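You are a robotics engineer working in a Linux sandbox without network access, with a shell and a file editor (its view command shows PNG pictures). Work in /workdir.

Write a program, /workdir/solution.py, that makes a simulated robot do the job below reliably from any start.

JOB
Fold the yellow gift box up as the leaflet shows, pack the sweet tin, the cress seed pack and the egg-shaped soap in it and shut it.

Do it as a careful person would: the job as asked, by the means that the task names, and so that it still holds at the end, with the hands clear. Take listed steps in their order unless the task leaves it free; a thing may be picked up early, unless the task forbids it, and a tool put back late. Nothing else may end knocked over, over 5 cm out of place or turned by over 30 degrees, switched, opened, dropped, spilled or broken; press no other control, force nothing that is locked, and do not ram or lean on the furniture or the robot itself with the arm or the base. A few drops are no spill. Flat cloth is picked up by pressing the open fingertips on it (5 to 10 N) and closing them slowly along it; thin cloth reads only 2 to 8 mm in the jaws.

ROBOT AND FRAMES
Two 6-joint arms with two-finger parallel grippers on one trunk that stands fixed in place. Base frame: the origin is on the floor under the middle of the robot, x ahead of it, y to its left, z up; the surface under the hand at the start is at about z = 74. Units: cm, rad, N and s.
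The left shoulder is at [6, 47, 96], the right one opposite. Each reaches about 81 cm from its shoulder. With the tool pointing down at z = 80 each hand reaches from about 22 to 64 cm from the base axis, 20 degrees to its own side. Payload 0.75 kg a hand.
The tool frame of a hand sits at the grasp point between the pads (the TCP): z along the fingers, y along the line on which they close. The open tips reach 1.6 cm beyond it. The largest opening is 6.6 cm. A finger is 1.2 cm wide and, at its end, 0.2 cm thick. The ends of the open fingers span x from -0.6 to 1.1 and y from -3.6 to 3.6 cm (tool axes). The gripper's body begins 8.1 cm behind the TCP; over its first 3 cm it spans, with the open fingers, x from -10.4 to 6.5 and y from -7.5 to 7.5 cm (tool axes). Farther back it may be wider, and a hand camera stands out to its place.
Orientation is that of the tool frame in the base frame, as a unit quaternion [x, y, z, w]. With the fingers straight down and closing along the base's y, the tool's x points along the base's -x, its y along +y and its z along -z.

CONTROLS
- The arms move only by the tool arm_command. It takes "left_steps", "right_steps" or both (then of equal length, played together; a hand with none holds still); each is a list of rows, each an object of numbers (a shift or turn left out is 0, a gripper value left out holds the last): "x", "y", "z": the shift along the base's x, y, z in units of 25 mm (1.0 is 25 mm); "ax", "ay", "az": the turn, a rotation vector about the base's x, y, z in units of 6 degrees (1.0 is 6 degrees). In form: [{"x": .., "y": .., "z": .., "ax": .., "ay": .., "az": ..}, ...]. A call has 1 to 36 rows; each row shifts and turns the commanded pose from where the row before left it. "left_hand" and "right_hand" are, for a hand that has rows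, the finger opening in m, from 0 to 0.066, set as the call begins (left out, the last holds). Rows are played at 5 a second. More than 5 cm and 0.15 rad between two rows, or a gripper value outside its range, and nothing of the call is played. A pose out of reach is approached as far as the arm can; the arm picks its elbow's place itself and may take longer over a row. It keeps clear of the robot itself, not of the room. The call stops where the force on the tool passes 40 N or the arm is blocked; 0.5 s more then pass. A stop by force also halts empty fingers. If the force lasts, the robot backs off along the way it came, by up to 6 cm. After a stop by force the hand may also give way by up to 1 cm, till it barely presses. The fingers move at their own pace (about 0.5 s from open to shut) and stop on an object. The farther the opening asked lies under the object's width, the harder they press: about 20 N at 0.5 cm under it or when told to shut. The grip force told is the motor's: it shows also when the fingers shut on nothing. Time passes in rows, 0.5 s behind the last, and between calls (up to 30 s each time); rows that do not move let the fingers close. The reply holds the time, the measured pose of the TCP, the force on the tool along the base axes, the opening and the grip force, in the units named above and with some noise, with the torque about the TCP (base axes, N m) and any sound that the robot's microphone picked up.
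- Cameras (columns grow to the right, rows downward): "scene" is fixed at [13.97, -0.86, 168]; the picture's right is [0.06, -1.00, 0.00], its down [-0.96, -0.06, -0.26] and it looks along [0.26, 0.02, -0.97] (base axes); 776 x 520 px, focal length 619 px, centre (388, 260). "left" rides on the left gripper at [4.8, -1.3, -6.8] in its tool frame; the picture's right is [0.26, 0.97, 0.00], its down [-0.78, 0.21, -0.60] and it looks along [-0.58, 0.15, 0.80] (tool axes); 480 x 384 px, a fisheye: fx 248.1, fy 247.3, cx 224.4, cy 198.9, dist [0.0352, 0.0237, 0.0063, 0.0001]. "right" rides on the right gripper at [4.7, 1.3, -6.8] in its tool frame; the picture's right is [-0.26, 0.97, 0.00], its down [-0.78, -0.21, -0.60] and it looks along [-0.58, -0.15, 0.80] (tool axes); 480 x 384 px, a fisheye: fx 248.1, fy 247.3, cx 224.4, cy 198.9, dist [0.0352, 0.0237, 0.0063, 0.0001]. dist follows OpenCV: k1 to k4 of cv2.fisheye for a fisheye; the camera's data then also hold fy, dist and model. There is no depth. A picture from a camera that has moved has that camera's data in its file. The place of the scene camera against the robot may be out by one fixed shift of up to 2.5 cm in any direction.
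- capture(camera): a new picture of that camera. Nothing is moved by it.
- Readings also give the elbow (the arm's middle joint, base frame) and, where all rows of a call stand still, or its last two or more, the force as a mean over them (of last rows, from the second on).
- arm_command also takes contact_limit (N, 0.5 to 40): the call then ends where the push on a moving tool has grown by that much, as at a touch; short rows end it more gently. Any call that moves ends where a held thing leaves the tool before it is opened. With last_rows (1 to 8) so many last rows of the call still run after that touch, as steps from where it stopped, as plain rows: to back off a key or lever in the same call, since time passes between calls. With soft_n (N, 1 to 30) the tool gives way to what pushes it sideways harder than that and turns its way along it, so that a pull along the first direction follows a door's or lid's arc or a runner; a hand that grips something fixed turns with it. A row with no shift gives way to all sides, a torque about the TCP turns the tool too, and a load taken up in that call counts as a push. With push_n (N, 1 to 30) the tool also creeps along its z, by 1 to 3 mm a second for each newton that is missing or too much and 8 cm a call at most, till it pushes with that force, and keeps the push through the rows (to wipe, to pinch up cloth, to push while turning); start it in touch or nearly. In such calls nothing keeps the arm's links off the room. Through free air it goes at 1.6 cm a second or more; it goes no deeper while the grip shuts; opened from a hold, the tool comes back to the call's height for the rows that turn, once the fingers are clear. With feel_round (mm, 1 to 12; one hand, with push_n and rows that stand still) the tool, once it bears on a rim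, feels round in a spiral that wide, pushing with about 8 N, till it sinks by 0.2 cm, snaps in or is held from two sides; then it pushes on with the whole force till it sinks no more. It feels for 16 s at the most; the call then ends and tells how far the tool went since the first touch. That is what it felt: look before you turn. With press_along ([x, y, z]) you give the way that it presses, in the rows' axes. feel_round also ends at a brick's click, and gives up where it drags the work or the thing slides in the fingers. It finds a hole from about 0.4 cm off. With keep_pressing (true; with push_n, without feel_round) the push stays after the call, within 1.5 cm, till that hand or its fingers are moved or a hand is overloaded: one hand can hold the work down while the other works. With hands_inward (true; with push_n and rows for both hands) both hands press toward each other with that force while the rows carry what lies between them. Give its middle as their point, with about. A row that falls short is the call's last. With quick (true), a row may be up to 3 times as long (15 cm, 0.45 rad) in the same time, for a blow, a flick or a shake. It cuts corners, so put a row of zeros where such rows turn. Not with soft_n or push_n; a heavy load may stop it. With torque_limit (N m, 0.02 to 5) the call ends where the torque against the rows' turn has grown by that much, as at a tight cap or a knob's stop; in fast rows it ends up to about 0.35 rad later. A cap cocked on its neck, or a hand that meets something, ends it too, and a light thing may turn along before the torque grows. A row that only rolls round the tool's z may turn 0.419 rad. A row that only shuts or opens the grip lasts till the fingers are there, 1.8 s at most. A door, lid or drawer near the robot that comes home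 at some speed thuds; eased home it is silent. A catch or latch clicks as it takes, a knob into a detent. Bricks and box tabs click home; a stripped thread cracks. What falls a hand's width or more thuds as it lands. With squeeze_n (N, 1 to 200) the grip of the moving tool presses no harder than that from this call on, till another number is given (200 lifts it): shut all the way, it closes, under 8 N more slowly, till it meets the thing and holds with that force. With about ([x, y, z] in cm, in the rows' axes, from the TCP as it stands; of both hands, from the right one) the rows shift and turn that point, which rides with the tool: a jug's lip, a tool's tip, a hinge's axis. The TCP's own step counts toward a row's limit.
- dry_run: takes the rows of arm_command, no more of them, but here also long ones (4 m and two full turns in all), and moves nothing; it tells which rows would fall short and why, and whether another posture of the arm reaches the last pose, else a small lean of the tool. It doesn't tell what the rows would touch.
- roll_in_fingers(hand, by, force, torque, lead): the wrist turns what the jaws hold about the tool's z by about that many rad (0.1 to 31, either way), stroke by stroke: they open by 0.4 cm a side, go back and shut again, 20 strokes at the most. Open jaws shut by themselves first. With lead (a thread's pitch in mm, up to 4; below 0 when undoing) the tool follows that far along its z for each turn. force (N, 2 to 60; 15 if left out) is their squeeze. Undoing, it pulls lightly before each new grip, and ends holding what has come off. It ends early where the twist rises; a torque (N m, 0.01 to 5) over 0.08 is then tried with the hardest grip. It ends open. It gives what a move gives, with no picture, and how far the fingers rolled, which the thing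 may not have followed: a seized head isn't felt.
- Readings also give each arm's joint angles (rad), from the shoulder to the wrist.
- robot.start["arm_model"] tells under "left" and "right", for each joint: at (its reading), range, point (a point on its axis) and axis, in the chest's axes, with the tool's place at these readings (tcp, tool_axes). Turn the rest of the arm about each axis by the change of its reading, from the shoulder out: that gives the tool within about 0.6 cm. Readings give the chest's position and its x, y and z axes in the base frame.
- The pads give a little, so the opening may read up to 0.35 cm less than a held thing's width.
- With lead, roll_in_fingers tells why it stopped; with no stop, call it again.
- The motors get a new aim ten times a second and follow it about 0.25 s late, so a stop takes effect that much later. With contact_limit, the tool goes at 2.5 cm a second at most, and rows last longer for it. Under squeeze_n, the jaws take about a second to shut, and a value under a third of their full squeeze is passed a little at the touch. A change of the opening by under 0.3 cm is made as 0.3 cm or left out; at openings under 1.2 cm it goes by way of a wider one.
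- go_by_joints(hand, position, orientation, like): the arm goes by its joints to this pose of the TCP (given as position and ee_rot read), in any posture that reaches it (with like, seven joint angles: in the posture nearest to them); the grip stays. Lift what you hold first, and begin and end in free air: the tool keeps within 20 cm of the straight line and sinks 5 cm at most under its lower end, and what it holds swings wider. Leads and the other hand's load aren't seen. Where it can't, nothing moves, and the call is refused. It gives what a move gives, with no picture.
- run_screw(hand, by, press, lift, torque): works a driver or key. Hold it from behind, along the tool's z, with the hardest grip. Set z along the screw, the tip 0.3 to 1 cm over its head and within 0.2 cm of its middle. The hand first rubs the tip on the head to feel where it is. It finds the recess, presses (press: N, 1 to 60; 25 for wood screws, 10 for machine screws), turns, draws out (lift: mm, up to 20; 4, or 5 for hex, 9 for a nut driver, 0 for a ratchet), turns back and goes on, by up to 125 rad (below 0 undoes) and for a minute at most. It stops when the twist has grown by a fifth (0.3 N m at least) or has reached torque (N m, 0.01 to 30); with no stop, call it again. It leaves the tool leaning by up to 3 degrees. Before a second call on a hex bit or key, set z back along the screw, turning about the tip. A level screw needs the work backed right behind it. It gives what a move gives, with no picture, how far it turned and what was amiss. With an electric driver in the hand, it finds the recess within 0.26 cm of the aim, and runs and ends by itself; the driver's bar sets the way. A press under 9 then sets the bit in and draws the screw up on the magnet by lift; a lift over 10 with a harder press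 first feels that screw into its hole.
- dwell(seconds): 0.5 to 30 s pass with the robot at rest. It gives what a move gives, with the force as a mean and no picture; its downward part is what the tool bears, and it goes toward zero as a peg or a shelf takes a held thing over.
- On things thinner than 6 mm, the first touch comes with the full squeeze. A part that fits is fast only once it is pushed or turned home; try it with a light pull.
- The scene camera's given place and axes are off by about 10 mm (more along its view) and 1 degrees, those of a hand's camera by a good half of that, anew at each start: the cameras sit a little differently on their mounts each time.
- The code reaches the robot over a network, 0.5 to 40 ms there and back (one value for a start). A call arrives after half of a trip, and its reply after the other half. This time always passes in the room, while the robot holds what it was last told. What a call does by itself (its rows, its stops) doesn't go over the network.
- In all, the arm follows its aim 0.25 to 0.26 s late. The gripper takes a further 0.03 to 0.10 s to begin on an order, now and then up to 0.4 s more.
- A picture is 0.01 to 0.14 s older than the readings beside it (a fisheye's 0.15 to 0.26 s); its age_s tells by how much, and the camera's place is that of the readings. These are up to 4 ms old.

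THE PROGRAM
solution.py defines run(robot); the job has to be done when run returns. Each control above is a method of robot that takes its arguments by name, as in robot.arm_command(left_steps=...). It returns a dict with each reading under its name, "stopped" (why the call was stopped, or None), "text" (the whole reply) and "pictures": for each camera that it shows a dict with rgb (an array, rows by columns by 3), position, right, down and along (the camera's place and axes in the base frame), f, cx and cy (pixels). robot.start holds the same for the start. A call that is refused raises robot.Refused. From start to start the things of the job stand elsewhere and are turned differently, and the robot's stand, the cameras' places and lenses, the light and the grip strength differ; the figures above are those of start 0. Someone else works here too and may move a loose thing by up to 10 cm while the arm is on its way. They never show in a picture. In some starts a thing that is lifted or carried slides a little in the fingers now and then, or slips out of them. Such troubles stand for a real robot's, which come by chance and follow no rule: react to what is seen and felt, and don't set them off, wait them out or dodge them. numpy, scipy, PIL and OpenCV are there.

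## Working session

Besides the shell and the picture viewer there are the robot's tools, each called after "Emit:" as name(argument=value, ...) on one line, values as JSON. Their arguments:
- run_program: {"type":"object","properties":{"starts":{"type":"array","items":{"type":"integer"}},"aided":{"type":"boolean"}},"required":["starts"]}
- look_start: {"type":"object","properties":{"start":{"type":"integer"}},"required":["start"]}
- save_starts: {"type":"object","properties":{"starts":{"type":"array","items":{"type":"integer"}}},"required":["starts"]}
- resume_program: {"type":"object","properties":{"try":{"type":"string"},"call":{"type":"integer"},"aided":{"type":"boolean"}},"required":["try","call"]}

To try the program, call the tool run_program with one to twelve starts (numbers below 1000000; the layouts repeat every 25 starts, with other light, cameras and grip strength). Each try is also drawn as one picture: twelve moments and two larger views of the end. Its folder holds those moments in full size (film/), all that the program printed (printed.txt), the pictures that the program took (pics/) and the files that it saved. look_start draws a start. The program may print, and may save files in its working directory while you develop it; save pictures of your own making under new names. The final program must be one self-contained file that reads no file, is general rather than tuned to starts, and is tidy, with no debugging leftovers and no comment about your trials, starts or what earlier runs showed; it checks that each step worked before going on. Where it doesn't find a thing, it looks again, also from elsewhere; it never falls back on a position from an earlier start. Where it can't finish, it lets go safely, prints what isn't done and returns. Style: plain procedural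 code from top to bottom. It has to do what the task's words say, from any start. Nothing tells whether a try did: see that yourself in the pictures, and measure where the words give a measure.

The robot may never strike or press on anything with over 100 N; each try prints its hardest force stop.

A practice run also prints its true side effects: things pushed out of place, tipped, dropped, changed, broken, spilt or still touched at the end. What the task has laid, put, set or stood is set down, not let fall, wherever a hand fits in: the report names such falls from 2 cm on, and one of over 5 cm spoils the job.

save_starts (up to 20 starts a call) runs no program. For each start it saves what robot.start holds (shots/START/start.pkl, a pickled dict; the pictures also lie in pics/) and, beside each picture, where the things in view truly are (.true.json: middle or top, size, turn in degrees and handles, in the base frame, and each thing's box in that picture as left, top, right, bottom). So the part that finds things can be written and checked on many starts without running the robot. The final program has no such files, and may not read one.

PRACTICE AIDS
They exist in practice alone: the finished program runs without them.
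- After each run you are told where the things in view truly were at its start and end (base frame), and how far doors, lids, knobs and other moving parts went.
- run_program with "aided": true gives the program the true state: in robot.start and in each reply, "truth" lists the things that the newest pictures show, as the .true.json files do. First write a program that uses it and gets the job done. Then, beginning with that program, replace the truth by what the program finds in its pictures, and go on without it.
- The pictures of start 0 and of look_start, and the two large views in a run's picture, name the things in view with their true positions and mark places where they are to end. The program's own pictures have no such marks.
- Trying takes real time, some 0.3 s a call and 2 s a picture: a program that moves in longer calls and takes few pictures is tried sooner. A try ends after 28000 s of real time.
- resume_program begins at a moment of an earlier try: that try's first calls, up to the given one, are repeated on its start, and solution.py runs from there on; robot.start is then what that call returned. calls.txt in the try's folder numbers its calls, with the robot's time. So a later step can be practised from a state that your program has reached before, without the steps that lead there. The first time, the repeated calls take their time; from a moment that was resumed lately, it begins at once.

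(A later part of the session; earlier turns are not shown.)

```bash
cd /workdir && cat final/a_base.py
```

```text
"""Fold the yellow gift box, pack the tin, the cress and the soap in it and shut it.

Units are cm, N and s; joint angles are in rad, all other angles in degrees.
A pose is a pair (position, rotation matrix). The box frame has its origin on
the table under the middle of the box's floor: u to the right, v toward the
lid, w up. A side is -1 (left) or +1 (right), so it is also the sign of u.
"""
import itertools
import re
from types import SimpleNamespace

import cv2
import numpy as np
from scipy.ndimage import map_coordinates
from scipy.spatial.transform import Rotation

LEFT, SCENE, RIGHT = -1, 0, 1
NAME = {LEFT: "left", SCENE: "scene", RIGHT: "right"}
X, Y, Z = np.eye(3)
DOWN = np.diag([-1.0, 1.0, -1.0])
TABLE = 74.0
OPEN = 6.6
FINGERTIP = np.array([0.3, 0, 1.6])  # in the tool's axes

LINK = SimpleNamespace()  # the robot, its newest reply and the clicks heard
BOX = SimpleNamespace()   # origin, axes and the angle of each crease
ARMS = {}                 # side -> what that arm has been told
ERRORS = {}               # camera -> six joint offsets, then its mount's shift and turn


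def require(condition, trouble):
    if not condition:
        raise RuntimeError(trouble)


# ---------------------------------------------------------------- geometry

def sind(angle):
    return np.sin(np.radians(angle))


def cosd(angle):
    return np.cos(np.radians(angle))


def unit(vector):
    return vector / (np.linalg.norm(vector, axis=-1, keepdims=True) + 1e-12)


def turn(axis, angle):
    x, y, z = axis
    cross = np.array([[0, -z, y], [z, 0, -x], [-y, x, 0]])
    return np.eye(3) + sind(angle) * cross + (1 - cosd(angle)) * cross @ cross


def turn_by(vector):
    return turn(unit(vector), np.linalg.norm(vector))


def turn_between(first, second):
    return np.degrees(Rotation.from_matrix(second @ first.T).as_rotvec())


def heading(vector):
    return np.degrees(np.arctan2(vector[1], vector[0]))


def frame(z, x):
    """Axes with this z, and their x as near to the given one as can be."""
    z = unit(z)
    x = unit(x - z * (x @ z))
    return np.stack([x, np.cross(z, x), z], 1)


def solve(residuals, x, spread, rounds=4):
    """Robust Gauss-Newton fit; each unknown is expected within its spread of zero."""
    for _ in range(rounds):
        r = residuals(x)
        slope = np.stack([residuals(x + d) - r for d in np.diag(spread) * 1e-4], 1) * 1e4
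        weighted = slope.T / (1 + r * r)
        x = x - spread * np.linalg.solve(weighted @ slope + np.eye(len(x)), weighted @ r + x / spread)
    return x


# ---------------------------------------------------------------- the arms

UPPER_ARM, FOREARM, HAND = np.array([5.955, 0, 30]), 30.0, 19.974
SAG = np.array([0, 3, 3, 15, 15, 0]) / 1000         # rad per N m of the arm's own weight
GIVE = np.array([12, 3.5, 3.5, 13, 15, 45]) / 1000  # rad per N m of a push
STICK = np.array([4, 11, 7.5, 2.5, 2, 5]) / 1000    # rad by which friction holds a joint back
HAND_CORNERS = np.array([corner for part in (
    ((-3, 3), (-7.5, 0, 7.5), (-7.5, -10)),         # finger rail
    ((-10.4, -6), (-2.5, 2.5), (-9.5, -14.5)),      # bracket on the back
    ((6.5,), (-3, 3), (-6.6, -10)),                 # hand camera
    ((-3, 3), (-3, 3), (-14, -18, -22)),            # body
) for corner in itertools.product(*part)])


def shoulder(side):
    return np.array([6, -47.0 * side, 96])


def arm_chain(side, joints):
    """The tool's pose, and a point on each joint's axis with that axis."""
    q = np.degrees(joints) * [side, 1, 1, side, 1, side]
    waist = turn(Z, q[0])
    elbow = shoulder(side) + waist @ turn(Y, q[1]) @ UPPER_ARM
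    forearm = waist @ turn(Y, q[1] + q[2] - 90) @ turn(X, q[3])
    wrist = elbow + FOREARM * forearm[:, 0]
    tool = forearm @ turn(Y, q[4] + 90) @ turn(Z, q[5])
    points = [shoulder(side), shoulder(side), elbow, wrist, wrist, wrist]
    axes = [side * Z, waist[:, 1], waist[:, 1], side * forearm[:, 0], forearm[:, 1], side * tool[:, 2]]
    return (wrist + HAND * tool[:, 2], tool), np.array(points), np.array(axes)


def stretch(side, pose):
    """The line from the shoulder to the wrist."""
    return pose[0] - HAND * pose[1][:, 2] - shoulder(side)


def joints_for(side, pose):
    line = stretch(side, pose)
    far, upper, crook = np.linalg.norm(line), np.linalg.norm(UPPER_ARM), np.arctan2(UPPER_ARM[0], UPPER_ARM[2])
    at_shoulder = np.arccos(np.clip((upper**2 + far**2 - FOREARM**2) / (2 * upper * far), -1, 1))
    at_elbow = np.arccos(np.clip((upper**2 + FOREARM**2 - far**2) / (2 * upper * FOREARM), -1, 1))
    lift = np.arccos(line[2] / far) - at_shoulder - crook
    bend = np.pi - at_elbow + crook
    m = (turn(Z, heading(line)) @ turn(Y, np.degrees(lift + bend))).T @ pose[1]
    return np.array([side * np.radians(heading(line)), lift, bend, side * np.arctan2(m[1, 2], m[0, 2]),
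                     np.arccos(np.clip(m[2, 2], -1, 1)), side * np.arctan2(m[2, 1], -m[2, 0])])


def feasible(side, pose):
    """Whether the arm takes this pose with ease, clear of the table and the trunk."""
    q = joints_for(side, pose)
    x, _, z = (pose[0] + HAND_CORNERS @ pose[1].T).T
    return (20 < np.linalg.norm(stretch(side, pose)) < 56.5 and q[1] < 1.15 and 0.33 < q[4] < 2.05
            and abs(q[3]) < 2.6 and abs(q[5]) < 2.85 and z.min() > TABLE + 2.5
            and np.maximum(x - 18, z - 83).min() > 2.5)


def reading(side):
    reply = LINK.reply
    return (np.array(reply[NAME[side] + "_position"], float),
            Rotation.from_quat(reply[NAME[side] + "_ee_rot"]).as_matrix())


def measured(side):
    """Where the tool truly is: its reading, put right by the joint offsets."""
    return arm_chain(side, joints_for(side, reading(side)) + ERRORS[side][:6])[0]


def width(side):
    return LINK.reply[NAME[side] + "_width"]


def command_for(side, joints):
    """The pose to command so that the soft joints come to rest at these readings."""
    arm = ARMS[side]
    (place, tool), points, axes = arm_chain(side, joints)
    root, elbow, wrist, along = points[0], points[2], points[3], tool[:, 2]
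    weight = np.zeros(6)
    for mass, centre, borne_by in (
            (0.79, root + 0.69 * (elbow - root), 2), (0.73, elbow + 0.625 * (wrist - elbow), 3),
            (0.115, wrist + 4.7 * along, 5), (0.59, wrist + 11.13 * along - 2.42 * tool[:, 0], 6)):
        weight[:borne_by] -= 0.0981 * mass * np.cross(axes, centre - points)[:borne_by, 2]
    push = np.cross(axes, place + 1.6 * along - points) @ arm.load / 100
    return arm_chain(side, joints - SAG * weight + GIVE * push + STICK * arm.drift)[0]


def resync(side):
    """After a stop the robot's command is its reading."""
    arm = ARMS[side]
    arm.command, arm.aim, arm.drift, arm.load = reading(side), measured(side), np.zeros(6), np.zeros(3)


def row_to(side, pose, load):
    arm = ARMS[side]
    joints = joints_for(side, pose)
    arm.drift = np.clip(arm.drift + (joints - joints_for(side, arm.aim)) / 0.003, -1, 1)
    arm.load = arm.load + np.clip(load - arm.load, -4, 4)
    place, tool = command_for(side, joints - ERRORS[side][:6])
    shift, spin = place - arm.command[0], turn_between(arm.command[1], tool)
    shift = unit(shift) * min(np.linalg.norm(shift), 4.9)
    spin = unit(spin) * min(np.linalg.norm(spin), 8.5)
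    arm.aim, arm.command = pose, (arm.command[0] + shift, turn_by(spin) @ arm.command[1])
    return dict(zip(("x", "y", "z", "ax", "ay", "az"), map(float, (*shift / 2.5, *spin / 6))))


def path_between(side, start, end, step):
    """Poses along a straight line. Wide turns go by the joints instead, without sinking below it."""
    marks = [start, end]
    first, last = joints_for(side, start), joints_for(side, end)
    if np.linalg.norm(turn_between(start[1], end[1])) > 57 or abs(last - first).max() > 2.5:
        heights = np.linspace(start[0][2], end[0][2], 7) - TABLE
        marks[1:1] = [raised(arm_chain(side, joints)[0], height)
                      for joints, height in zip(np.linspace(first, last, 7), heights)][1:-1]
    path = []
    for (a, tool), (b, next_tool) in zip(marks, marks[1:]):
        spin = turn_between(tool, next_tool)
        count = int(max(np.linalg.norm(b - a) / step, np.linalg.norm(spin) / 6.6)) + 1
        path += [(a + (b - a) * t, turn_by(spin * t) @ tool) for t in np.arange(1, count + 1) / count]
    return path


def send(paths, loads, **options):
    """Play one call. Tells in which row it ended early (0 if it ran through), and what stopped it."""
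    for side, path in paths.items():
        options[NAME[side] + "_steps"] = [row_to(side, pose, loads[side]) for pose in path]
    LINK.reply = LINK.robot.arm_command(**options)
    LINK.clicks += LINK.reply["text"].count("click")
    stopped = LINK.reply["stopped"] or ""
    short = re.search(r"(?:stopped in|as the arm can:) rows? (\d+)", LINK.reply["text"])
    if not short and not stopped:
        return 0, stopped
    for side in paths:
        resync(side)
    for side in {LEFT, RIGHT} - set(paths):
        if f"({NAME[side]} hand)" in stopped:  # the hand at rest has given way: put it back
            aim, load = ARMS[side].aim, ARMS[side].load
            resync(side)
            move(side, aim, load=load)
    return int(short.group(1)) if short else 36, stopped


def move(side, *goals, step=3.0, grip=None, load=None, **options):
    """Take the tool through the goals at step cm a row, ending with the push `load` on what it touches."""
    arm = ARMS[side]
    load = arm.load if load is None else load * np.ones(3)
    path = [pose for start, end in zip((arm.aim, *goals), goals) for pose in path_between(side, start, end, step)]
    path = path or [arm.aim] * 2
    if grip is not None:
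        options[NAME[side] + "_hand"] = min(grip, OPEN) / 100
    stops = knocks = 0
    while path:
        path += path[-1:] * (int(np.ceil(abs(load - arm.load).max() / 4)) - len(path))
        row, stopped = send({side: path[:36]}, {side: load}, **options)
        if not row:
            path = path[36:]
            continue
        if "left the tool" in stopped and arm.carrying:
            arm.carrying = False
            return
        stops, knocks = stops + 1, knocks + (stopped != "" and "left the tool" not in stopped)
        require(stops < 6 and knocks < 3, f"the {NAME[side]} hand can't follow its path")
        path = path[row:] or path[-1:] * (stops < 2)
        path = path and path_between(side, arm.aim, path[0], step) + path[1:]


def travel(side, *goals, **options):
    """A move through free air; where it ends also shows how far the command has crept."""
    move(side, *goals, **options)
    place, tool = ARMS[side].command
    seen = command_for(side, joints_for(side, reading(side)))
    ARMS[side].command = place + (seen[0] - place) / 3, turn_by(turn_between(tool, seen[1]) / 3) @ tool


def wait(seconds):
    LINK.reply = LINK.robot.dwell(seconds=seconds)


def shifted(pose, shift):
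    return pose[0] + shift, pose[1]


def backed(pose, distance):
    return shifted(pose, -distance * pose[1][:, 2])


def raised(pose, height):
    """The same pose, but at least this high above the table."""
    return shifted(pose, Z * max(0, TABLE + height - pose[0][2]))


def rest(side):
    travel(side, raised(ARMS[side].aim, 12), (np.array([28, -40.0 * side, 102]), DOWN), grip=OPEN)
```

```bash
cd /workdir && cat final/c_fold.py
```

```text
# ---------------------------------------------------------------- poses at the box

CARD_WIDTHS = {1: (0.03, 0.24), 2: (0.24, 0.7), 3: (0.3, 1.1)}  # layers -> what the jaws read


def tip(place, tool, across=0):
    """The pose that puts the fingertips' middle, or the point this far across from it, at a place of the box frame."""
    return BOX.origin + BOX.axes @ (place - tool @ (FINGERTIP + across * Y)), BOX.axes @ tool


def finger(tool, opening, toward):
    """How far across the fingertip that lies toward this direction is."""
    return opening / 2 * np.sign(tool[:, 1] @ toward)


def fingertips(side):
    place, tool = measured(side)
    return (place + tool @ FINGERTIP - BOX.origin) @ BOX.axes


def lag(side):
    return np.linalg.norm(measured(side)[0] - ARMS[side].aim[0])


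def lean(side, tilt, back=0, camera=-Y):
    """A tool that leans out to this side and back toward the robot, its camera on the given side."""
    return frame(np.array([-side * sind(tilt) * cosd(back), sind(back), -cosd(tilt) * cosd(back)]), camera)


def from_side(side, tilt):
    """Jaws closing along v, the camera underneath."""
    return lean(side, tilt, camera=side * X)


def from_side_over(side, tilt):
    """Jaws closing along v, the camera on top."""
    return lean(side, tilt, camera=-side * X)


def stand_by(side):
    """Wait beside the box, with the hand's camera on it."""
    place = np.array([max(BOX.origin[0], 30), -side * max(25 - side * BOX.origin[1], 24), TABLE + 16.5])
    travel(side, *[(place, turn(Z, -90) @ from_side(side, 8))] * 3, grip=OPEN)


def pinch(side, layers=1):
    """Shut the jaws; tells whether they hold that much card."""
    move(side, *[ARMS[side].aim] * 3, grip=0, squeeze_n=200)
    least, most = CARD_WIDTHS[layers]
    return least < width(side) < most


def unload(side):
    if ARMS[side].load.any():
        move(side, load=0)


def let_go(side, opening, distance=7):
    unload(side)
    pose = ARMS[side].aim
    move(side, pose, pose, backed(pose, distance), grip=opening)


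def take_along(side, origin, axes):
    """The pose in which this hand has brought the box to a new place."""
    change = axes @ BOX.axes.T
    place, tool = ARMS[side].aim
    goal = origin + change @ (place - BOX.origin), change @ tool
    BOX.origin, BOX.axes = origin, axes
    return goal


def bear_down(side, force):
    """Lower the hand until the box that it holds stands on the table, and keep it pressed there."""
    arm = ARMS[side]
    for _ in range(6):
        before = measured(side)[0][2]
        move(side, shifted(arm.aim, -0.25 * Z), load=-force * Z)
        arm.aim = shifted(arm.aim, (measured(side)[0] - arm.aim[0]) * Z)
        if before - arm.aim[0][2] < 0.15:
            return


def slide_box(holder, x, y, yaw):
    """Slide the held box to where the other hand works best, and hold it down there."""
    move(holder, take_along(holder, np.array([x, y, TABLE]), turn(Z, yaw)), step=1, load=0)
    bear_down(holder, 5)
    stand_by(-holder)
    locate(-holder)


def rock_box(holder, angle, edge):
    """Tip the held box about the line u = holder * edge, so that its other side rises."""
    pivot, change = BOX.origin + holder * edge * BOX.axes[:, 0], turn(BOX.axes[:, 1], holder * angle)
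    move(holder, take_along(holder, pivot + change @ (BOX.origin - pivot), change @ BOX.axes), step=0.6, load=0)


def panel_grip(name, folds, place, slant):
    """A pinch from the right at this place of a panel, slanted within the panel's plane."""
    origin, axes = panel_frames(folds)[name]
    along = np.array([-cosd(slant), -sind(slant), 0])
    return tip(origin + axes @ [*place, 0], axes @ frame(along, np.cross(Z, along)))


# ---------------------------------------------------------------- folding

def press(side, pose, opening, force):
    travel(side, shifted(pose, 6 * Z), shifted(pose, 0.8 * Z), grip=opening)
    move(side, pose, step=0.4)
    move(side, load=-force * Z)


def lift_off(side):
    unload(side)
    move(side, shifted(ARMS[side].aim, 3 * Z))
    stand_by(side)


def drag_blank(origin, yaw):
    """Slide the flat blank with a fingertip on each back ear that is in reach; it takes two to turn it."""
    def on_ear(side, shift, spin):
        place = BOX.origin + shift + turn(Z, spin) @ BOX.axes @ [side * 10, 7.2, 0.35]
        away = (place - shoulder(side)) * [1, 1, 0]
        tilt = np.interp(np.linalg.norm(away), [46, 64], [3, 30])
        tool = frame(sind(tilt) * unit(away) - cosd(tilt) * Z, -X)
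        return place - tool @ FINGERTIP, tool

    hands = [side for side in (LEFT, RIGHT) if feasible(side, on_ear(side, 0, 0))]
    require(hands, "the blank is out of reach")
    for side in hands:
        press(side, on_ear(side, 0, 0), 0, 6)
    shift, spin = origin - BOX.origin, yaw - heading(BOX.axes[:, 0])
    if len(hands) == 1:
        shift, spin = 0.7 * shift, 0
    shares = np.linspace(0, 1, int(min(6 + np.linalg.norm(shift) + abs(spin) / 4, 36)))
    paths = {side: [on_ear(side, share * shift, share * spin) for share in shares] for side in hands}
    send(paths, {side: 3 * unit(path[-1][0] - path[0][0]) - 6 * Z for side, path in paths.items()})
    BOX.origin, BOX.axes = BOX.origin + shift, turn(Z, spin) @ BOX.axes
    for side in hands:
        lift_off(side)


def hold_blank():
    """Draw the blank to the middle, square to the robot, and hold it down with the left hand."""
    goal = np.array([28.5, -6, TABLE])
    stand_by(LEFT)
    stand_by(RIGHT)
    for _ in range(8):
        locate(LEFT, RIGHT)
        if np.linalg.norm(BOX.origin - goal) > 3 or abs(heading(BOX.axes[:, 0]) + 90) > 6:
            drag_blank(goal, -90)
            continue
        press(LEFT, tip((-4, 7.2, 0.4), from_side(LEFT, 38)), OPEN, 13)
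        locate(RIGHT)
        if np.linalg.norm(fingertips(LEFT)[:2] - [-4, 7.2]) < 1:
            return
        lift_off(LEFT)
    require(False, "the blank won't slide into place")


def pry_back_ear(tilt, push):
    """Press a fingertip against the right back ear's edge and bend the ear up off the table."""
    def at(u, w, opening):
        return tip((u, 7.2, w), tool, finger(tool, opening, X))

    tool = lean(RIGHT, tilt)
    travel(RIGHT, at(13.42, 3, OPEN), at(13.42, 1, OPEN), grip=OPEN)
    move(RIGHT, at(13.42, -0.2, OPEN), step=0.4)
    move(RIGHT, grip=5)
    move(RIGHT, at(12.85, -0.05, 5), load=-push * BOX.axes[:, 0])
    move(RIGHT, at(12.75, 1, 5), at(12.3, 2.1, 5), step=0.4)
    move(RIGHT, at(11.4, 3.2, 5), step=0.4)
    move(RIGHT, at(13.5, 3.2, 5), at(14, 4, 5), at(14, 7, 5), step=1.2, load=0)


def back_ear_grip(wall):
    ear = np.interp(wall, [0, 40, 75, 93], [52, 50, 18, -5])
    return panel_grip("right back ear", {"back": wall, "right back ear": ear}, (10, 7.2), 35)


def grip_back_ear():
    def under(u, w):
        tool = BOX.axes.T @ back_ear_grip(0)[1]
        return tip((u, 7.2, w), tool, finger(tool, 3, -Z))

    for _ in range(5):
        hold_blank()
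        for tilt, push in ((10, 11), (6, 11), (13, 9), (9, 15)):
            pry_back_ear(tilt, push)
            BOX.folds["right back ear"] = 15
            stand_by(RIGHT)
            locate(RIGHT)
            travel(RIGHT, under(14, 5), under(14, 1.2), grip=3)
            move(RIGHT, under(13.8, 0.6), under(12, 0.6), step=0.5)
            if lag(RIGHT) < 0.7:
                move(RIGHT, under(10.7, 0.6), step=0.5)
                move(RIGHT, back_ear_grip(0), grip=0)
                if pinch(RIGHT):
                    return
            let_go(RIGHT, 3, 6)
        lift_off(LEFT)
    require(False, "the back ear won't lift off the table")


def raise_back_wall():
    """The right hand turns the wall up by its ear; the left takes it over and holds the box by it."""
    def wall_grip():
        return tip((-6.6, 5.11, 3.3), from_side(LEFT, 62))

    grip_back_ear()
    unload(LEFT)
    travel(LEFT, tip((-4, 7.2, 3), from_side(LEFT, 38)), tip((-11, 6, 7), from_side(LEFT, 38)),
           backed(wall_grip(), 10), grip=5)
    move(RIGHT, *map(back_ear_grip, np.linspace(0, 93, 16)), step=1)
    bear_down(RIGHT, 2)
    move(LEFT, backed(wall_grip(), 8), wall_grip(), step=1.5)
    require(pinch(LEFT), "the left hand missed the back wall")
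    let_go(RIGHT, 3)
    BOX.folds.update({"back": 90, "lid": 0, "right back ear": 3})
    stand_by(RIGHT)
    locate(RIGHT)


def lift_front_wall():
    """Tip the box to get round the right front ear, and turn the wall up by it."""
    def ear_grip(wall, ear=None):
        ear = np.interp(wall, [0, 40, 70, 95], [38, 30, 5, -8]) if ear is None else ear
        return panel_grip("right front ear", {"front": wall, "right front ear": ear}, (10, -7.6), -23)

    for rock in (10, 12, 14):
        slide_box(LEFT, 39, 1, -78)
        rock_box(LEFT, rock, 15)
        travel(RIGHT, shifted(ear_grip(0), BOX.axes @ [7, 0, 4]), shifted(ear_grip(0), BOX.axes @ [4, 0, -0.3]), grip=OPEN)
        move(RIGHT, ear_grip(0), step=1)
        caught = pinch(RIGHT)
        if caught:
            move(RIGHT, *map(ear_grip, np.linspace(0, 100, 17)), step=1)
            move(RIGHT, ear_grip(100, 0), ear_grip(90, 0), ear_grip(80, 0))
            BOX.folds["front"] = 50
        let_go(RIGHT, 5, 6)
        rock_box(LEFT, -rock, 15)
        bear_down(LEFT, 5)
        stand_by(RIGHT)
        locate(RIGHT)
        if caught:
            return
    require(False, "the front ear can't be gripped")


def crease_front_wall():
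    """Push the wall far over, so that it springs back to upright."""
    def pushing(angle):
        v, w = (-5.1 * cosd(angle), 5.1 * sind(angle) - 0.9) if angle < 90 else (-4.2 * cosd(angle), 4.2 * sind(angle))
        lead = np.interp(angle, [40, 90, 125, 150], [-0.6, 0.6, 0.9, 0])
        return tip((2.3, v - 5.11 + lead, w + 0.15), lean(RIGHT, 12, 14, camera=X))

    travel(RIGHT, shifted(pushing(35), 5 * Z), pushing(30), grip=0)
    move(RIGHT, *map(pushing, np.linspace(30, 147, 24)), step=1.5)
    for force in range(6, 31, 3):
        move(RIGHT, *[pushing(152)] * 3, load=-force * Z)
        _, v, w = fingertips(RIGHT)
        angle = heading([-5.11 - v, w - 0.25])
        if angle > 156:
            break
    require(152 < angle < 172, "the front wall didn't fold over")
    wait(4)
    unload(RIGHT)
    move(RIGHT, *map(pushing, np.linspace(140, 50, 8)), shifted(pushing(50), 4 * Z))
    BOX.folds.update({"front": 88, "left front ear": -15, "right front ear": -15})
    stand_by(RIGHT)


def crease_flap(side, hinge, outward, inward, tool, start, radius, squeeze_at=0.0, opening=0):
    """Sweep a flap round its hinge with one finger, then squeeze it against the panel it hangs on."""
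    pushing = finger(tool, 6, inward)

    def sweeping(angle):
        return tip(hinge + (radius * cosd(angle) + 0.3 * sind(angle)) * outward
                   + (radius * sind(angle) - 0.3 * cosd(angle)) * inward, tool, pushing)

    travel(side, backed(sweeping(start), 6), sweeping(start), grip=6)
    move(side, *map(sweeping, np.linspace(start, 125, 16)), step=1)
    move(side, tip(hinge - 1.9 * outward + 0.11 * inward + squeeze_at, tool), step=0.6)
    move(side, *[ARMS[side].aim] * 3, grip=opening)
    caught = width(side) > CARD_WIDTHS[2][0]
    let_go(side, OPEN)
    return caught


def fold_ear(side, wall):
    name = f"{NAME[side]} {wall} ear"
    for _ in range(3):
        if wall == "back":
            caught = crease_flap(side, (side * 8.34, 5.11, 3.2), side * X, -Y, from_side(side, 64), -8, 3.6)
        else:
            caught = crease_flap(side, (side * 8.34, -5.11, 1.4), side * X, Y, from_side(side, 50), -48, 4.0, 0.4 * Z)
        if caught:
            BOX.folds[name] = 93
        stand_by(side)
        locate(side)
        if caught:
            return
    require(False, f"the {name} won't fold in")


def raise_side_wall(side):
    """Tip the box, slip the fingers under the flat side and swing it upright."""
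    rock, edge = (7, 15) if side == RIGHT else (9, 8.7)
    tool = lean(side, 49)

    def under(angle, opening):
        place = (side * (7.71 + 10.65 * cosd(angle)), -0.3, 10.65 * sind(angle) - 2.05)
        return tip(place, tool, finger(tool, opening, Z))

    way_in = [tip((side * u, -0.3, w), tool) for u, w in ((23, 7), (21, 1.3), (17.9, 1.3))]
    rock_box(-side, rock, edge)
    travel(side, *way_in[:2], grip=0)
    move(side, way_in[2], step=1)
    rock_box(-side, -rock, edge)
    move(-side, load=-15 * Z)
    move(side, *[under(angle, 0) for angle in (19, 26, 33)])
    move(side, *[under(angle, 5) for angle in (47, 47, 54, 61)], grip=5)
    move(side, *[on_lining(side, angle, 20, lean(side, tilt), 5)
                 for angle, tilt in ((60, 45), (70, 37), (80, 28), (90, 20))], step=1.5)


def on_lining(side, wall, bend, tool, opening, lead=0):
    """The inner fingertip on the lining, with the rim's two creases bent by this much in all."""
    own = NAME[side] + " "
    rim = min(0.7 * bend, 90)
    origin, axes = panel_frames({own + "wall": wall, own + "rim": rim, own + "lining": bend - rim})[own + "lining"]
    place = origin + axes @ [side * np.interp(bend, [20, 100, 180], [17.15, 18.05, 17.85]), -0.3, -0.1]
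    return tip(place - side * lead * X, tool, finger(tool, opening, Z - side * X))


def roll_side_wall(side):
    """Roll the lining down over the ears, and rock it until its tab clicks into the floor."""
    def rock(*tilts):
        for tilt in tilts:
            move(side, *[tip((side * 8.2, -0.3, 1.7), lean(side, tilt, 31))] * 2, grip=0)

    clicks = LINK.clicks
    move(side, *[on_lining(side, 90, bend, lean(side, np.interp(bend, [20, 50], [20, 12]), min(31, 0.8 * (bend - 20))), 5, 0.5)
                 for bend in np.linspace(20, 100, 13)], step=1.5)
    for bend, tilt in ((115, 8), (132, 4), (148, 0), (162, 0)):
        opening = 3.7 * sind(bend) + 0.6
        move(side, on_lining(side, 90, bend, lean(side, tilt, 31), opening), grip=opening, step=1)
    for _ in range(3):
        rock(0, 7, 14, 7, 0, -4, -8, -11, -14)
        if LINK.clicks == clicks:
            rock(-17, -20, -14)
        if LINK.clicks > clicks:
            break
    require(LINK.clicks > clicks, f"the {NAME[side]} wall's tab didn't click home")
    move(side, grip=3)
    for part in ("wall", "rim", "lining", "front ear", "back ear"):
        BOX.folds[f"{NAME[side]} {part}"] = 90
        BOX.locked.add(f"{NAME[side]} {part}")


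def leave_side_wall(side):
    move(side, tip((side * 8.4, -3, 7), lean(side, 0, 31)))
    stand_by(side)


def hold_right_wall():
    for _ in range(3):
        locate(RIGHT)
        grip = tip((8.3, -2.7, 3.4), lean(RIGHT, 0, 35))
        travel(RIGHT, shifted(backed(grip, 7), 7 * BOX.axes[:, 0]), backed(grip, 6), grip, grip=3.5)
        if pinch(RIGHT, 3):
            return
        let_go(RIGHT, 3.5)
        stand_by(RIGHT)
    require(False, "the right wall can't be gripped")


def fold_right_side():
    locate(RIGHT)
    fold_ear(RIGHT, "back")
    fold_ear(RIGHT, "front")
    slide_box(LEFT, 38, 0, -85)
    raise_side_wall(RIGHT)
    roll_side_wall(RIGHT)
    leave_side_wall(RIGHT)


def fold_left_side():
    hold_right_wall()
    let_go(LEFT, 5, 10)
    stand_by(LEFT)
    locate(LEFT)
    slide_box(RIGHT, 38, 1, -92)
    fold_ear(LEFT, "back")
    slide_box(RIGHT, 39, -1, -102)
    fold_ear(LEFT, "front")
    slide_box(RIGHT, 38, -3, -95)
    raise_side_wall(LEFT)
    roll_side_wall(LEFT)
    let_go(RIGHT, 3)
    stand_by(RIGHT)
    leave_side_wall(LEFT)
    BOX.folds.update(front=89, back=90)
    BOX.locked.update(("front", "back"))
```

```bash
cd /workdir && cat final/b_vision.py
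```

```text
# ---------------------------------------------------------------- the card

def cut_panels():
    """name -> the panel it hangs on, the way it lies from that, its crease's place and its outline."""
    def mirrored(half):
        return half + [(-u, v) for u, v in half[::-1] if u]

    panels = {
        "floor": (None, X, 0, mirrored([(8.56, -5.11), (8.56, 5.11)])),
        "front": ("floor", -Y, 5.11, mirrored([(0, -9.15), (0.55, -9.3), (0.93, -9.7), (1.06, -10.21),
                                               (8.34, -10.21), (8.34, -5.11)])),
        "back": ("floor", Y, 5.11, mirrored([(8.34, 5.11), (8.34, 10.29)])),
        "lid": ("back", Y, 10.29, mirrored([(7.79, 10.29), (7.79, 20.26)])),
        "tuck": ("lid", Y, 20.26, mirrored([(7.33, 20.26), (7.33, 22.8), (7.1, 23.75), (6.65, 24.35),
                                            (6.0, 24.8), (5.1, 24.97)]))}
    ear = [(8.34, 5.3), (12.6, 5.3), (12.97, 5.7), (12.95, 8.65), (10.7, 9.97), (8.34, 10.05)]
    for side in (LEFT, RIGHT):
        own = NAME[side] + " "
        for name, parent, crease, outline in (
                ("front ear", "front", 8.34, [(u, -v) for u, v in ear]),
                ("back ear", "back", 8.34, ear),
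                ("wall", "floor", 8.56, [(8.56, -5.13), (13.77, -5.13), (13.77, 5.13), (8.56, 5.13)]),
                ("rim", own + "wall", 13.77, [(13.77, -4.85), (14.25, -4.85), (14.25, 4.85), (13.77, 4.85)]),
                ("lining", own + "rim", 14.25, [(14.25, -4.85), (19.27, -4.57), (19.27, 4.57), (14.25, 4.85)]),
                ("wing", "lid", 7.79, [(7.79, 10.4), (9.2, 11.05), (10.7, 12.5), (12.0, 14.5), (12.1, 15.3),
                                       (12.1, 18.35), (7.79, 19.9)])):
            panels[own + name] = (parent, side * X, crease, [(side * u, v) for u, v in outline])
    return panels


def edge_points(outline):
    """Points along an outline, each paired with one a hair farther along."""
    corners = np.array([(u, v, 0) for u, v in outline])
    pairs = []
    for a, b in zip(corners, np.roll(corners, -1, 0)):
        count = int(np.linalg.norm(b - a) / 0.4) + 1
        pairs += [(a + (b - a) * t, a + (b - a) * (t + 0.01)) for t in (np.arange(count) + 0.5) / count]
    return np.array(pairs)


PANELS = cut_panels()
EDGES = {name: edge_points(panel[3]) for name, panel in PANELS.items()}
PANEL_ENDS = np.cumsum([len(points) for points in EDGES.values()])[:-1]


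def panel_frames(folds):
    """Each panel's pose in the box frame, for these crease angles."""
    frames = {None: (0.1 * Z, np.eye(3))}
    for name, (parent, outward, crease, _) in PANELS.items():
        place, axes = frames[parent]
        folded = axes @ turn((outward[1], -outward[0], 0), folds.get(name, 0))
        frames[name] = place + (axes - folded) @ outward * crease, folded
    return frames


def card_edges(origin, axes, folds):
    frames = panel_frames(folds)
    return origin + np.concatenate([frames[name][0] + EDGES[name] @ frames[name][1].T for name in PANELS]) @ axes.T


# ---------------------------------------------------------------- seeing

def make_view(camera, picture):
    view = SimpleNamespace(camera=camera, lens=picture)
    view.mount = picture["position"], frame(np.array(picture["along"]), np.array(picture["right"]))
    if camera != SCENE:
        place, tool = reading(camera)
        view.joints = joints_for(camera, (place, tool))
        view.mount = tool.T @ (view.mount[0] - place), tool.T @ view.mount[1]
    red, green, blue = cv2.split(cv2.GaussianBlur(picture["rgb"].astype(np.float32), (0, 0), 0.7) + 12)
    view.red, view.yellow, view.bright = np.log(red / green), np.log(green / blue), red - 12
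    return view


def look(camera):
    LINK.reply = {**LINK.reply, **LINK.robot.capture(camera=NAME[camera])}
    return make_view(camera, LINK.reply["pictures"][NAME[camera]])


def camera_pose(view, errors=None):
    errors = ERRORS[view.camera] if errors is None else errors
    place, axes = view.mount[0] + errors[6:9], turn_by(errors[9:]) @ view.mount[1]
    if view.camera == SCENE:
        return place, axes
    tcp, tool = arm_chain(view.camera, view.joints + errors[:6])[0]
    return tcp + tool @ place, tool @ axes


def project(view, pose, points):
    lens = view.lens
    seen = (points - pose[0]) @ pose[1]
    angle = np.arctan2(np.linalg.norm(seen[..., :2], axis=-1), seen[..., 2])
    if "dist" in lens:
        angle = np.minimum(angle, 1.7)
        radius = angle * np.polyval([*lens["dist"][::-1], 1], angle**2)
    else:
        radius = np.tan(np.minimum(angle, 1.4))
    return [lens["cx"], lens["cy"]] + unit(seen[..., :2]) * radius[..., None] * [lens["f"], lens.get("fy", lens["f"])]


def sample(image, pixels):
    return map_coordinates(image, [pixels[..., 1], pixels[..., 0]], order=1)


def match_outline(view, pose, edges, reach):
    """Pair the model's outline with the steps from card to table seen within reach (cm) of it."""
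    pixels, ahead = project(view, pose, edges).transpose(1, 0, 2)
    normals = unit(ahead - pixels)[:, ::-1] * [1, -1]
    covered = np.zeros(view.yellow.shape, np.uint8)
    for polygon, outward in zip(np.split(pixels, PANEL_ENDS), np.split(normals, PANEL_ENDS)):
        outward *= np.sign(cv2.contourArea(polygon.astype(np.float32), True))
        cv2.fillPoly(covered, [np.round(polygon).astype(np.int32)], 255)
    scale = view.lens["f"] / np.linalg.norm(edges[:, 0] - pose[0], axis=1)
    free = [sample(covered, pixels + normals * np.maximum(3, gap * scale)[:, None]) == 0 for gap in (0.2, 0.6)]
    index = np.flatnonzero(free[0] & free[1] & (sample(covered, pixels) > 0))
    pixels, normals, scale = pixels[index], normals[index], scale[index]

    offsets = np.arange(-44, 44.1, 0.5)
    line = pixels[:, None] + normals[:, None] * offsets[:, None]
    yellow, red, bright = (sample(image, line) for image in (view.yellow, view.red, view.bright))
    inside, outside, offsets = yellow[:, :-12], yellow[:, 12:], offsets[6:-6]
    wood = (outside > 0.14) & (outside < 0.58) & (red[:, 12:] > 0) & (bright[:, 12:] > 75)
    drop = yellow[:, 4:-8] - yellow[:, 8:-4]
    peak = (drop >= np.roll(drop, 1, 1)) & (drop > np.roll(drop, -1, 1))
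    nearness = 1 - (offsets / np.clip(reach * scale, 2.5, 40)[:, None])**2
    score = np.where(peak & wood & (inside > 0.48) & (inside > outside + 0.25) & (drop > 0.08), drop * nearness, 0)
    rows = np.flatnonzero(score.max(1, initial=0) > 0)
    best = score[rows].argmax(1)
    before, top, after = (drop[rows, best + k] for k in (-1, 0, 1))
    offset = offsets[best] + 0.25 * (before - after) / (before - 2 * top + after)
    return SimpleNamespace(index=index[rows], pixels=pixels[rows] + normals[rows] * offset[:, None],
                           normals=normals[rows] / scale[rows, None])


def misses(view, pose, edges, match):
    """How far (cm) each matched point of the model lies from the edge seen."""
    return np.sum((project(view, pose, edges[match.index, 0]) - match.pixels) * match.normals, 1)


def fit_outline(views, model, x, spread, reaches):
    """Fit model(x) = (camera poses, card edges) to the views. Also tells how many points agree in each."""
    def residuals(x, size):
        poses, edges = model(x)
        return [misses(view, pose, edges, match) / size for view, pose, match in zip(views, poses, matches)]

    for reach in reaches:
        poses, edges = model(x)
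        matches = [match_outline(view, pose, edges, reach) for view, pose in zip(views, poses)]
        x = solve(lambda x: np.concatenate(residuals(x, reach / 3)), x, spread, 3)
    return x, matches, [np.sum(abs(r) < 1) for r in residuals(x, 0.15)]


def search_card(view, folds, yaws):
    """Roughly where on the table the card shows in this view: its origin and axes."""
    pose = camera_pose(view)
    grid = np.dstack([*np.meshgrid(np.arange(-20, 90, 0.5), np.arange(-70, 70, 0.5)), np.full((280, 220), TABLE)])
    pixels = project(view, pose, grid)
    card = (sample(view.yellow, pixels) > 0.58) & (sample(view.red, pixels) > -0.02)
    evidence = np.where(card, 1, -1.0 * (sample(view.bright, pixels) > 100)).astype(np.float32)
    found = []
    for yaw in yaws:
        rays = card_edges(BOX.origin, turn(Z, yaw), folds)[:, 0] - pose[0]
        shadow = pose[0] + rays * (TABLE - pose[0][2]) / rays[:, 2:] - BOX.origin
        shape = np.zeros((141, 141), np.float32)
        for polygon in np.split(shadow[:, :2] * 2 + 70, PANEL_ENDS):
            cv2.fillPoly(shape, [np.round(polygon).astype(np.int32)], 1)
        _, score, _, (column, row) = cv2.minMaxLoc(cv2.matchTemplate(evidence, shape, cv2.TM_CCORR))
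        found.append((score, yaw, row, column))
    _, yaw, row, column = max(found)
    return grid[row + 70, column + 70], turn(Z, yaw)


def sight_blank(view, yaws):
    """Find the flat blank in one view, trusting the camera's pose only roughly."""
    origin, axes = search_card(view, {}, yaws)
    place, lens_axes = camera_pose(view)

    def model(x):
        return [(place + x[3] * Z, turn_by(x[4:]) @ lens_axes)], card_edges(origin + [*x[:2], 0], turn(Z, x[2]) @ axes, {})

    spread = np.array([2, 2, 4, 1, 2, 2, 0.1]) if view.camera != SCENE else np.array([2, 2, 4, 1, 0.01, 0.01, 0.01])
    x, (view.match,), (view.agreeing,) = fit_outline([view], model, np.zeros(7), spread, (2.5, 1.5, 1, 0.5, 0.3))
    return origin + [*x[:2], 0], turn(Z, x[2]) @ axes


def fit_errors(views):
    """Find the errors of the arms and cameras, and the blank's place, that make all views agree."""
    def model(x):
        errors = x[3:].reshape(3, 12)
        return ([camera_pose(view, errors[view.camera + 1]) for view in views],
                card_edges(BOX.origin + [*x[:2], 0], turn(Z, x[2]) @ BOX.axes, {}))

    def residuals(x):
        poses, edges = model(x)
        return np.concatenate([misses(view, pose, edges, view.match) for view, pose in zip(views, poses)])

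    of_arm, of_scene = [0.05] * 6 + [0.8] * 3 + [0.6] * 3, [0.05] * 6 + [1.5] * 3 + [1.0] * 3
    spread = np.array([5, 5, 5] + of_arm + of_scene + of_arm) / 3
    x = np.concatenate([np.zeros(3), ERRORS[LEFT], ERRORS[SCENE], ERRORS[RIGHT]])
    for size in (2, 0.5):
        x = solve(lambda x: residuals(x) / size, x, spread, 3)
    x, _, agreeing = fit_outline(views, model, x, spread, (0.8, 0.4))
    BOX.origin, BOX.axes = BOX.origin + [*x[:2], 0], turn(Z, x[2]) @ BOX.axes
    ERRORS[LEFT], ERRORS[SCENE], ERRORS[RIGHT] = x[3:].reshape(3, 12)
    return agreeing


def viewpoints(side, count):
    """Poses, as unlike each other as can be, from which this hand's camera sees the blank."""
    middle = BOX.origin + 4 * BOX.axes[:, 1]
    poses = []
    for tilt, way, spin in itertools.product((10, 35, 60), range(0, 360, 45), range(0, 360, 30)):
        tool = turn(turn(Z, way) @ X, tilt) @ turn(Z, spin) @ DOWN
        lens, sight = tool @ [4.8, 1.3 * side, -6.8], tool @ unit(np.array([-0.7, -0.18 * side, 0.7]))
        place = middle - 27 * sight - lens
        line = stretch(side, (place, tool))
        place = place - unit(line) * max(0, np.linalg.norm(line) - 53)
        place = np.clip(place, [26, -35, TABLE + 15], [middle[0] + 3, 35, TABLE + 28])
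        if sight[2] < -0.5 and unit(middle - place - lens) @ sight > cosd(28) and feasible(side, (place, tool)):
            poses.append((place, tool))
    joints = np.array([joints_for(side, pose) for pose in poses])
    apart = np.linalg.norm((joints[:, None] - joints) * [2, 2, 2, 1, 2, 1], axis=2)
    chosen = [apart.sum(1).argmin()]
    while len(chosen) < count:
        chosen.append(apart[chosen].min(0).argmax())
    return [poses[i] for i in sorted(chosen, key=lambda i: joints[i, 5])]


def calibrate():
    """Show the flat blank to all three cameras, to learn where they and the fingertips truly are."""
    for _ in range(3):
        views = [look(SCENE)]
        BOX.origin, BOX.axes = sight_blank(views[0], range(0, 360, 3))
        for side in (LEFT, RIGHT):
            for pose in viewpoints(side, 10):
                travel(side, *[pose] * 5)
                views.append(look(side))
            rest(side)
        views.append(look(SCENE))
        for view in views[1:]:
            sight_blank(view, heading(BOX.axes[:, 0]) + np.arange(-15, 16, 3))
        views = [view for view in views if view.agreeing > 60 or view.camera == SCENE]
        agreeing = fit_errors(views)
        for side in (LEFT, RIGHT):
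            ARMS[side].aim = measured(side)
        good = [view.camera for view, count in zip(views, agreeing) if count > max(50, 0.6 * view.agreeing)]
        if good.count(SCENE) == 2 and min(good.count(LEFT), good.count(RIGHT)) >= 6:
            return
    require(False, "the cameras don't agree on where the blank lies")


def fit_box(views, origin, axes, folds):
    """Fit the box's place and its loose creases to the views, from this guess."""
    loose = [name for name in folds if name not in BOX.locked]

    def state(x):
        bent = {name: folds[name] + change for name, change in zip(loose, x[3:])}
        return origin + [*x[:2], 0], turn(Z, x[2]) @ axes, {**folds, **bent}

    poses = [camera_pose(view) for view in views]
    spread = np.array([0.7, 0.7, 3] + [0.8 if name in ("front", "back") else 2.0 for name in loose])
    x, _, agreeing = fit_outline(views, lambda x: (poses, card_edges(*state(x))), 0 * spread, spread,
                                 (2, 2, 1.2, 0.7, 0.4))
    return (sum(agreeing), *state(x))


def locate(*hands):
    """Bring the box's place up to date; returns the crease angles seen."""
    for cameras in ((SCENE, *hands), (SCENE, LEFT, RIGHT)):
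        views = [look(camera) for camera in cameras]
        found = search_card(views[0], BOX.folds, heading(BOX.axes[:, 0]) + np.arange(-45, 46, 5))
        near, afar = (fit_box(views, *guess, BOX.folds) for guess in ((BOX.origin, BOX.axes), found))
        agreeing, origin, axes, folds = afar if afar[0] > 1.15 * near[0] else near
        if agreeing > 120:
            BOX.origin, BOX.axes = origin, axes
            return folds
    require(False, "the box can't be made out")


THINGS = {"sweet tin": (4.6, 4.6), "cress seed pack": (3.6, 5.5), "soap": (4.0, 5.4)}  # width and length
THING_HEIGHT, TIN_LID_HEIGHT = 1.85, 0.6  # of the tin, only the lid is coloured
PLACES = {}  # thing -> x, y and the heading of its width, as last seen


def thing_colours(view, name):
    """Masks of the pixels that surely, and that perhaps, show this thing."""
    if name == "cress seed pack":
        return (view.red < -0.2) & (view.yellow > 0.25), (view.red < -0.1) & (view.yellow > 0.12)
    magenta, warm = view.red - view.yellow, view.red + view.yellow > 0.07
    return (magenta > 0.3) & (warm == (name == "sweet tin")), magenta > 0.19


def fit_thing(name, seen, eye):
    """Fit the thing's shape to the points, level with its top, that it hides from the eye."""
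    angles = np.arange(0, 360, 10)
    ways = np.stack([cosd(angles), sind(angles)], 1)
    shape = (np.sign(ways.round(3)) if name == "cress seed pack" else ways) * THINGS[name] / 2
    depth = TIN_LID_HEIGHT if name == "sweet tin" else THING_HEIGHT
    extent = (seen @ ways.T).max(0)
    fits = []
    for yaw in (0, 45, 90, 135):
        guess = np.array([*seen.mean(0), yaw])

        def residuals(x):
            top = guess[:2] + x[:2] + shape @ turn(Z, guess[2] + x[2])[:2, :2].T
            foot = top + (eye[:2] - top) * depth / (eye[2] - TABLE - THING_HEIGHT + depth)
            beyond = (np.vstack([top, foot]) @ ways.T).max(0) - extent
            return (beyond - np.clip(beyond.mean(), -0.15, 0.2)) / 0.3

        x = solve(residuals, np.zeros(3), np.array([3, 3, 40.0]), 6)
        fits.append((0.3 * np.sqrt(np.mean(residuals(x)**2)), tuple(guess + x)))
    return min(fits)


def spot_thing(view, name):
    """Note where the thing lies if this view shows all of it; tells whether it did."""
    pose = camera_pose(view)
    sure, perhaps = thing_colours(view, name)
    sure = cv2.morphologyEx(sure.astype(np.uint8), cv2.MORPH_OPEN, np.ones((3, 3)))
    x, y = np.meshgrid(np.arange(10, 85, 0.15), np.arange(-70, 55, 0.15))
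    grid = np.dstack([x, y, np.full_like(x, TABLE + THING_HEIGHT)])
    pixels, fits = project(view, pose, grid).astype(np.float32), []
    for margin in (7, 45):
        count, labels = cv2.connectedComponents(cv2.dilate(sure, np.ones((margin, margin))))
        labels = cv2.remap((labels * perhaps).astype(np.float32), pixels, None, cv2.INTER_NEAREST)
        blobs = (grid[labels == label, :2] for label in range(1, count))
        fits += [fit_thing(name, blob, pose[0]) for blob in blobs if 8 < len(blob) * 0.15**2 < 50]
    if not fits or min(fits)[0] > 0.22:
        return False
    PLACES[name] = np.array(min(fits)[1])
    return True


def find_thing(name):
    """Look for the thing from where the cameras are, then from more and more places."""
    if any(spot_thing(look(camera), name) for camera in (SCENE, RIGHT, LEFT)):
        return
    rest(LEFT)
    rest(RIGHT)
    for x, y, yaw in ((32, -45, 0), (36, -18, 0), (36, 18, 0), (30, -18, 85), (30, 18, -85), (30, 42, -70)):
        side = RIGHT if y < 0 else LEFT
        travel(side, *[(np.array([x, y, 96.0]), turn(Z, yaw) @ DOWN)] * 3)
        seen = any(spot_thing(look(camera), name) for camera in (side, SCENE))
        rest(side)
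        if seen:
            return
    require(False, f"the {name} can't be found")
```

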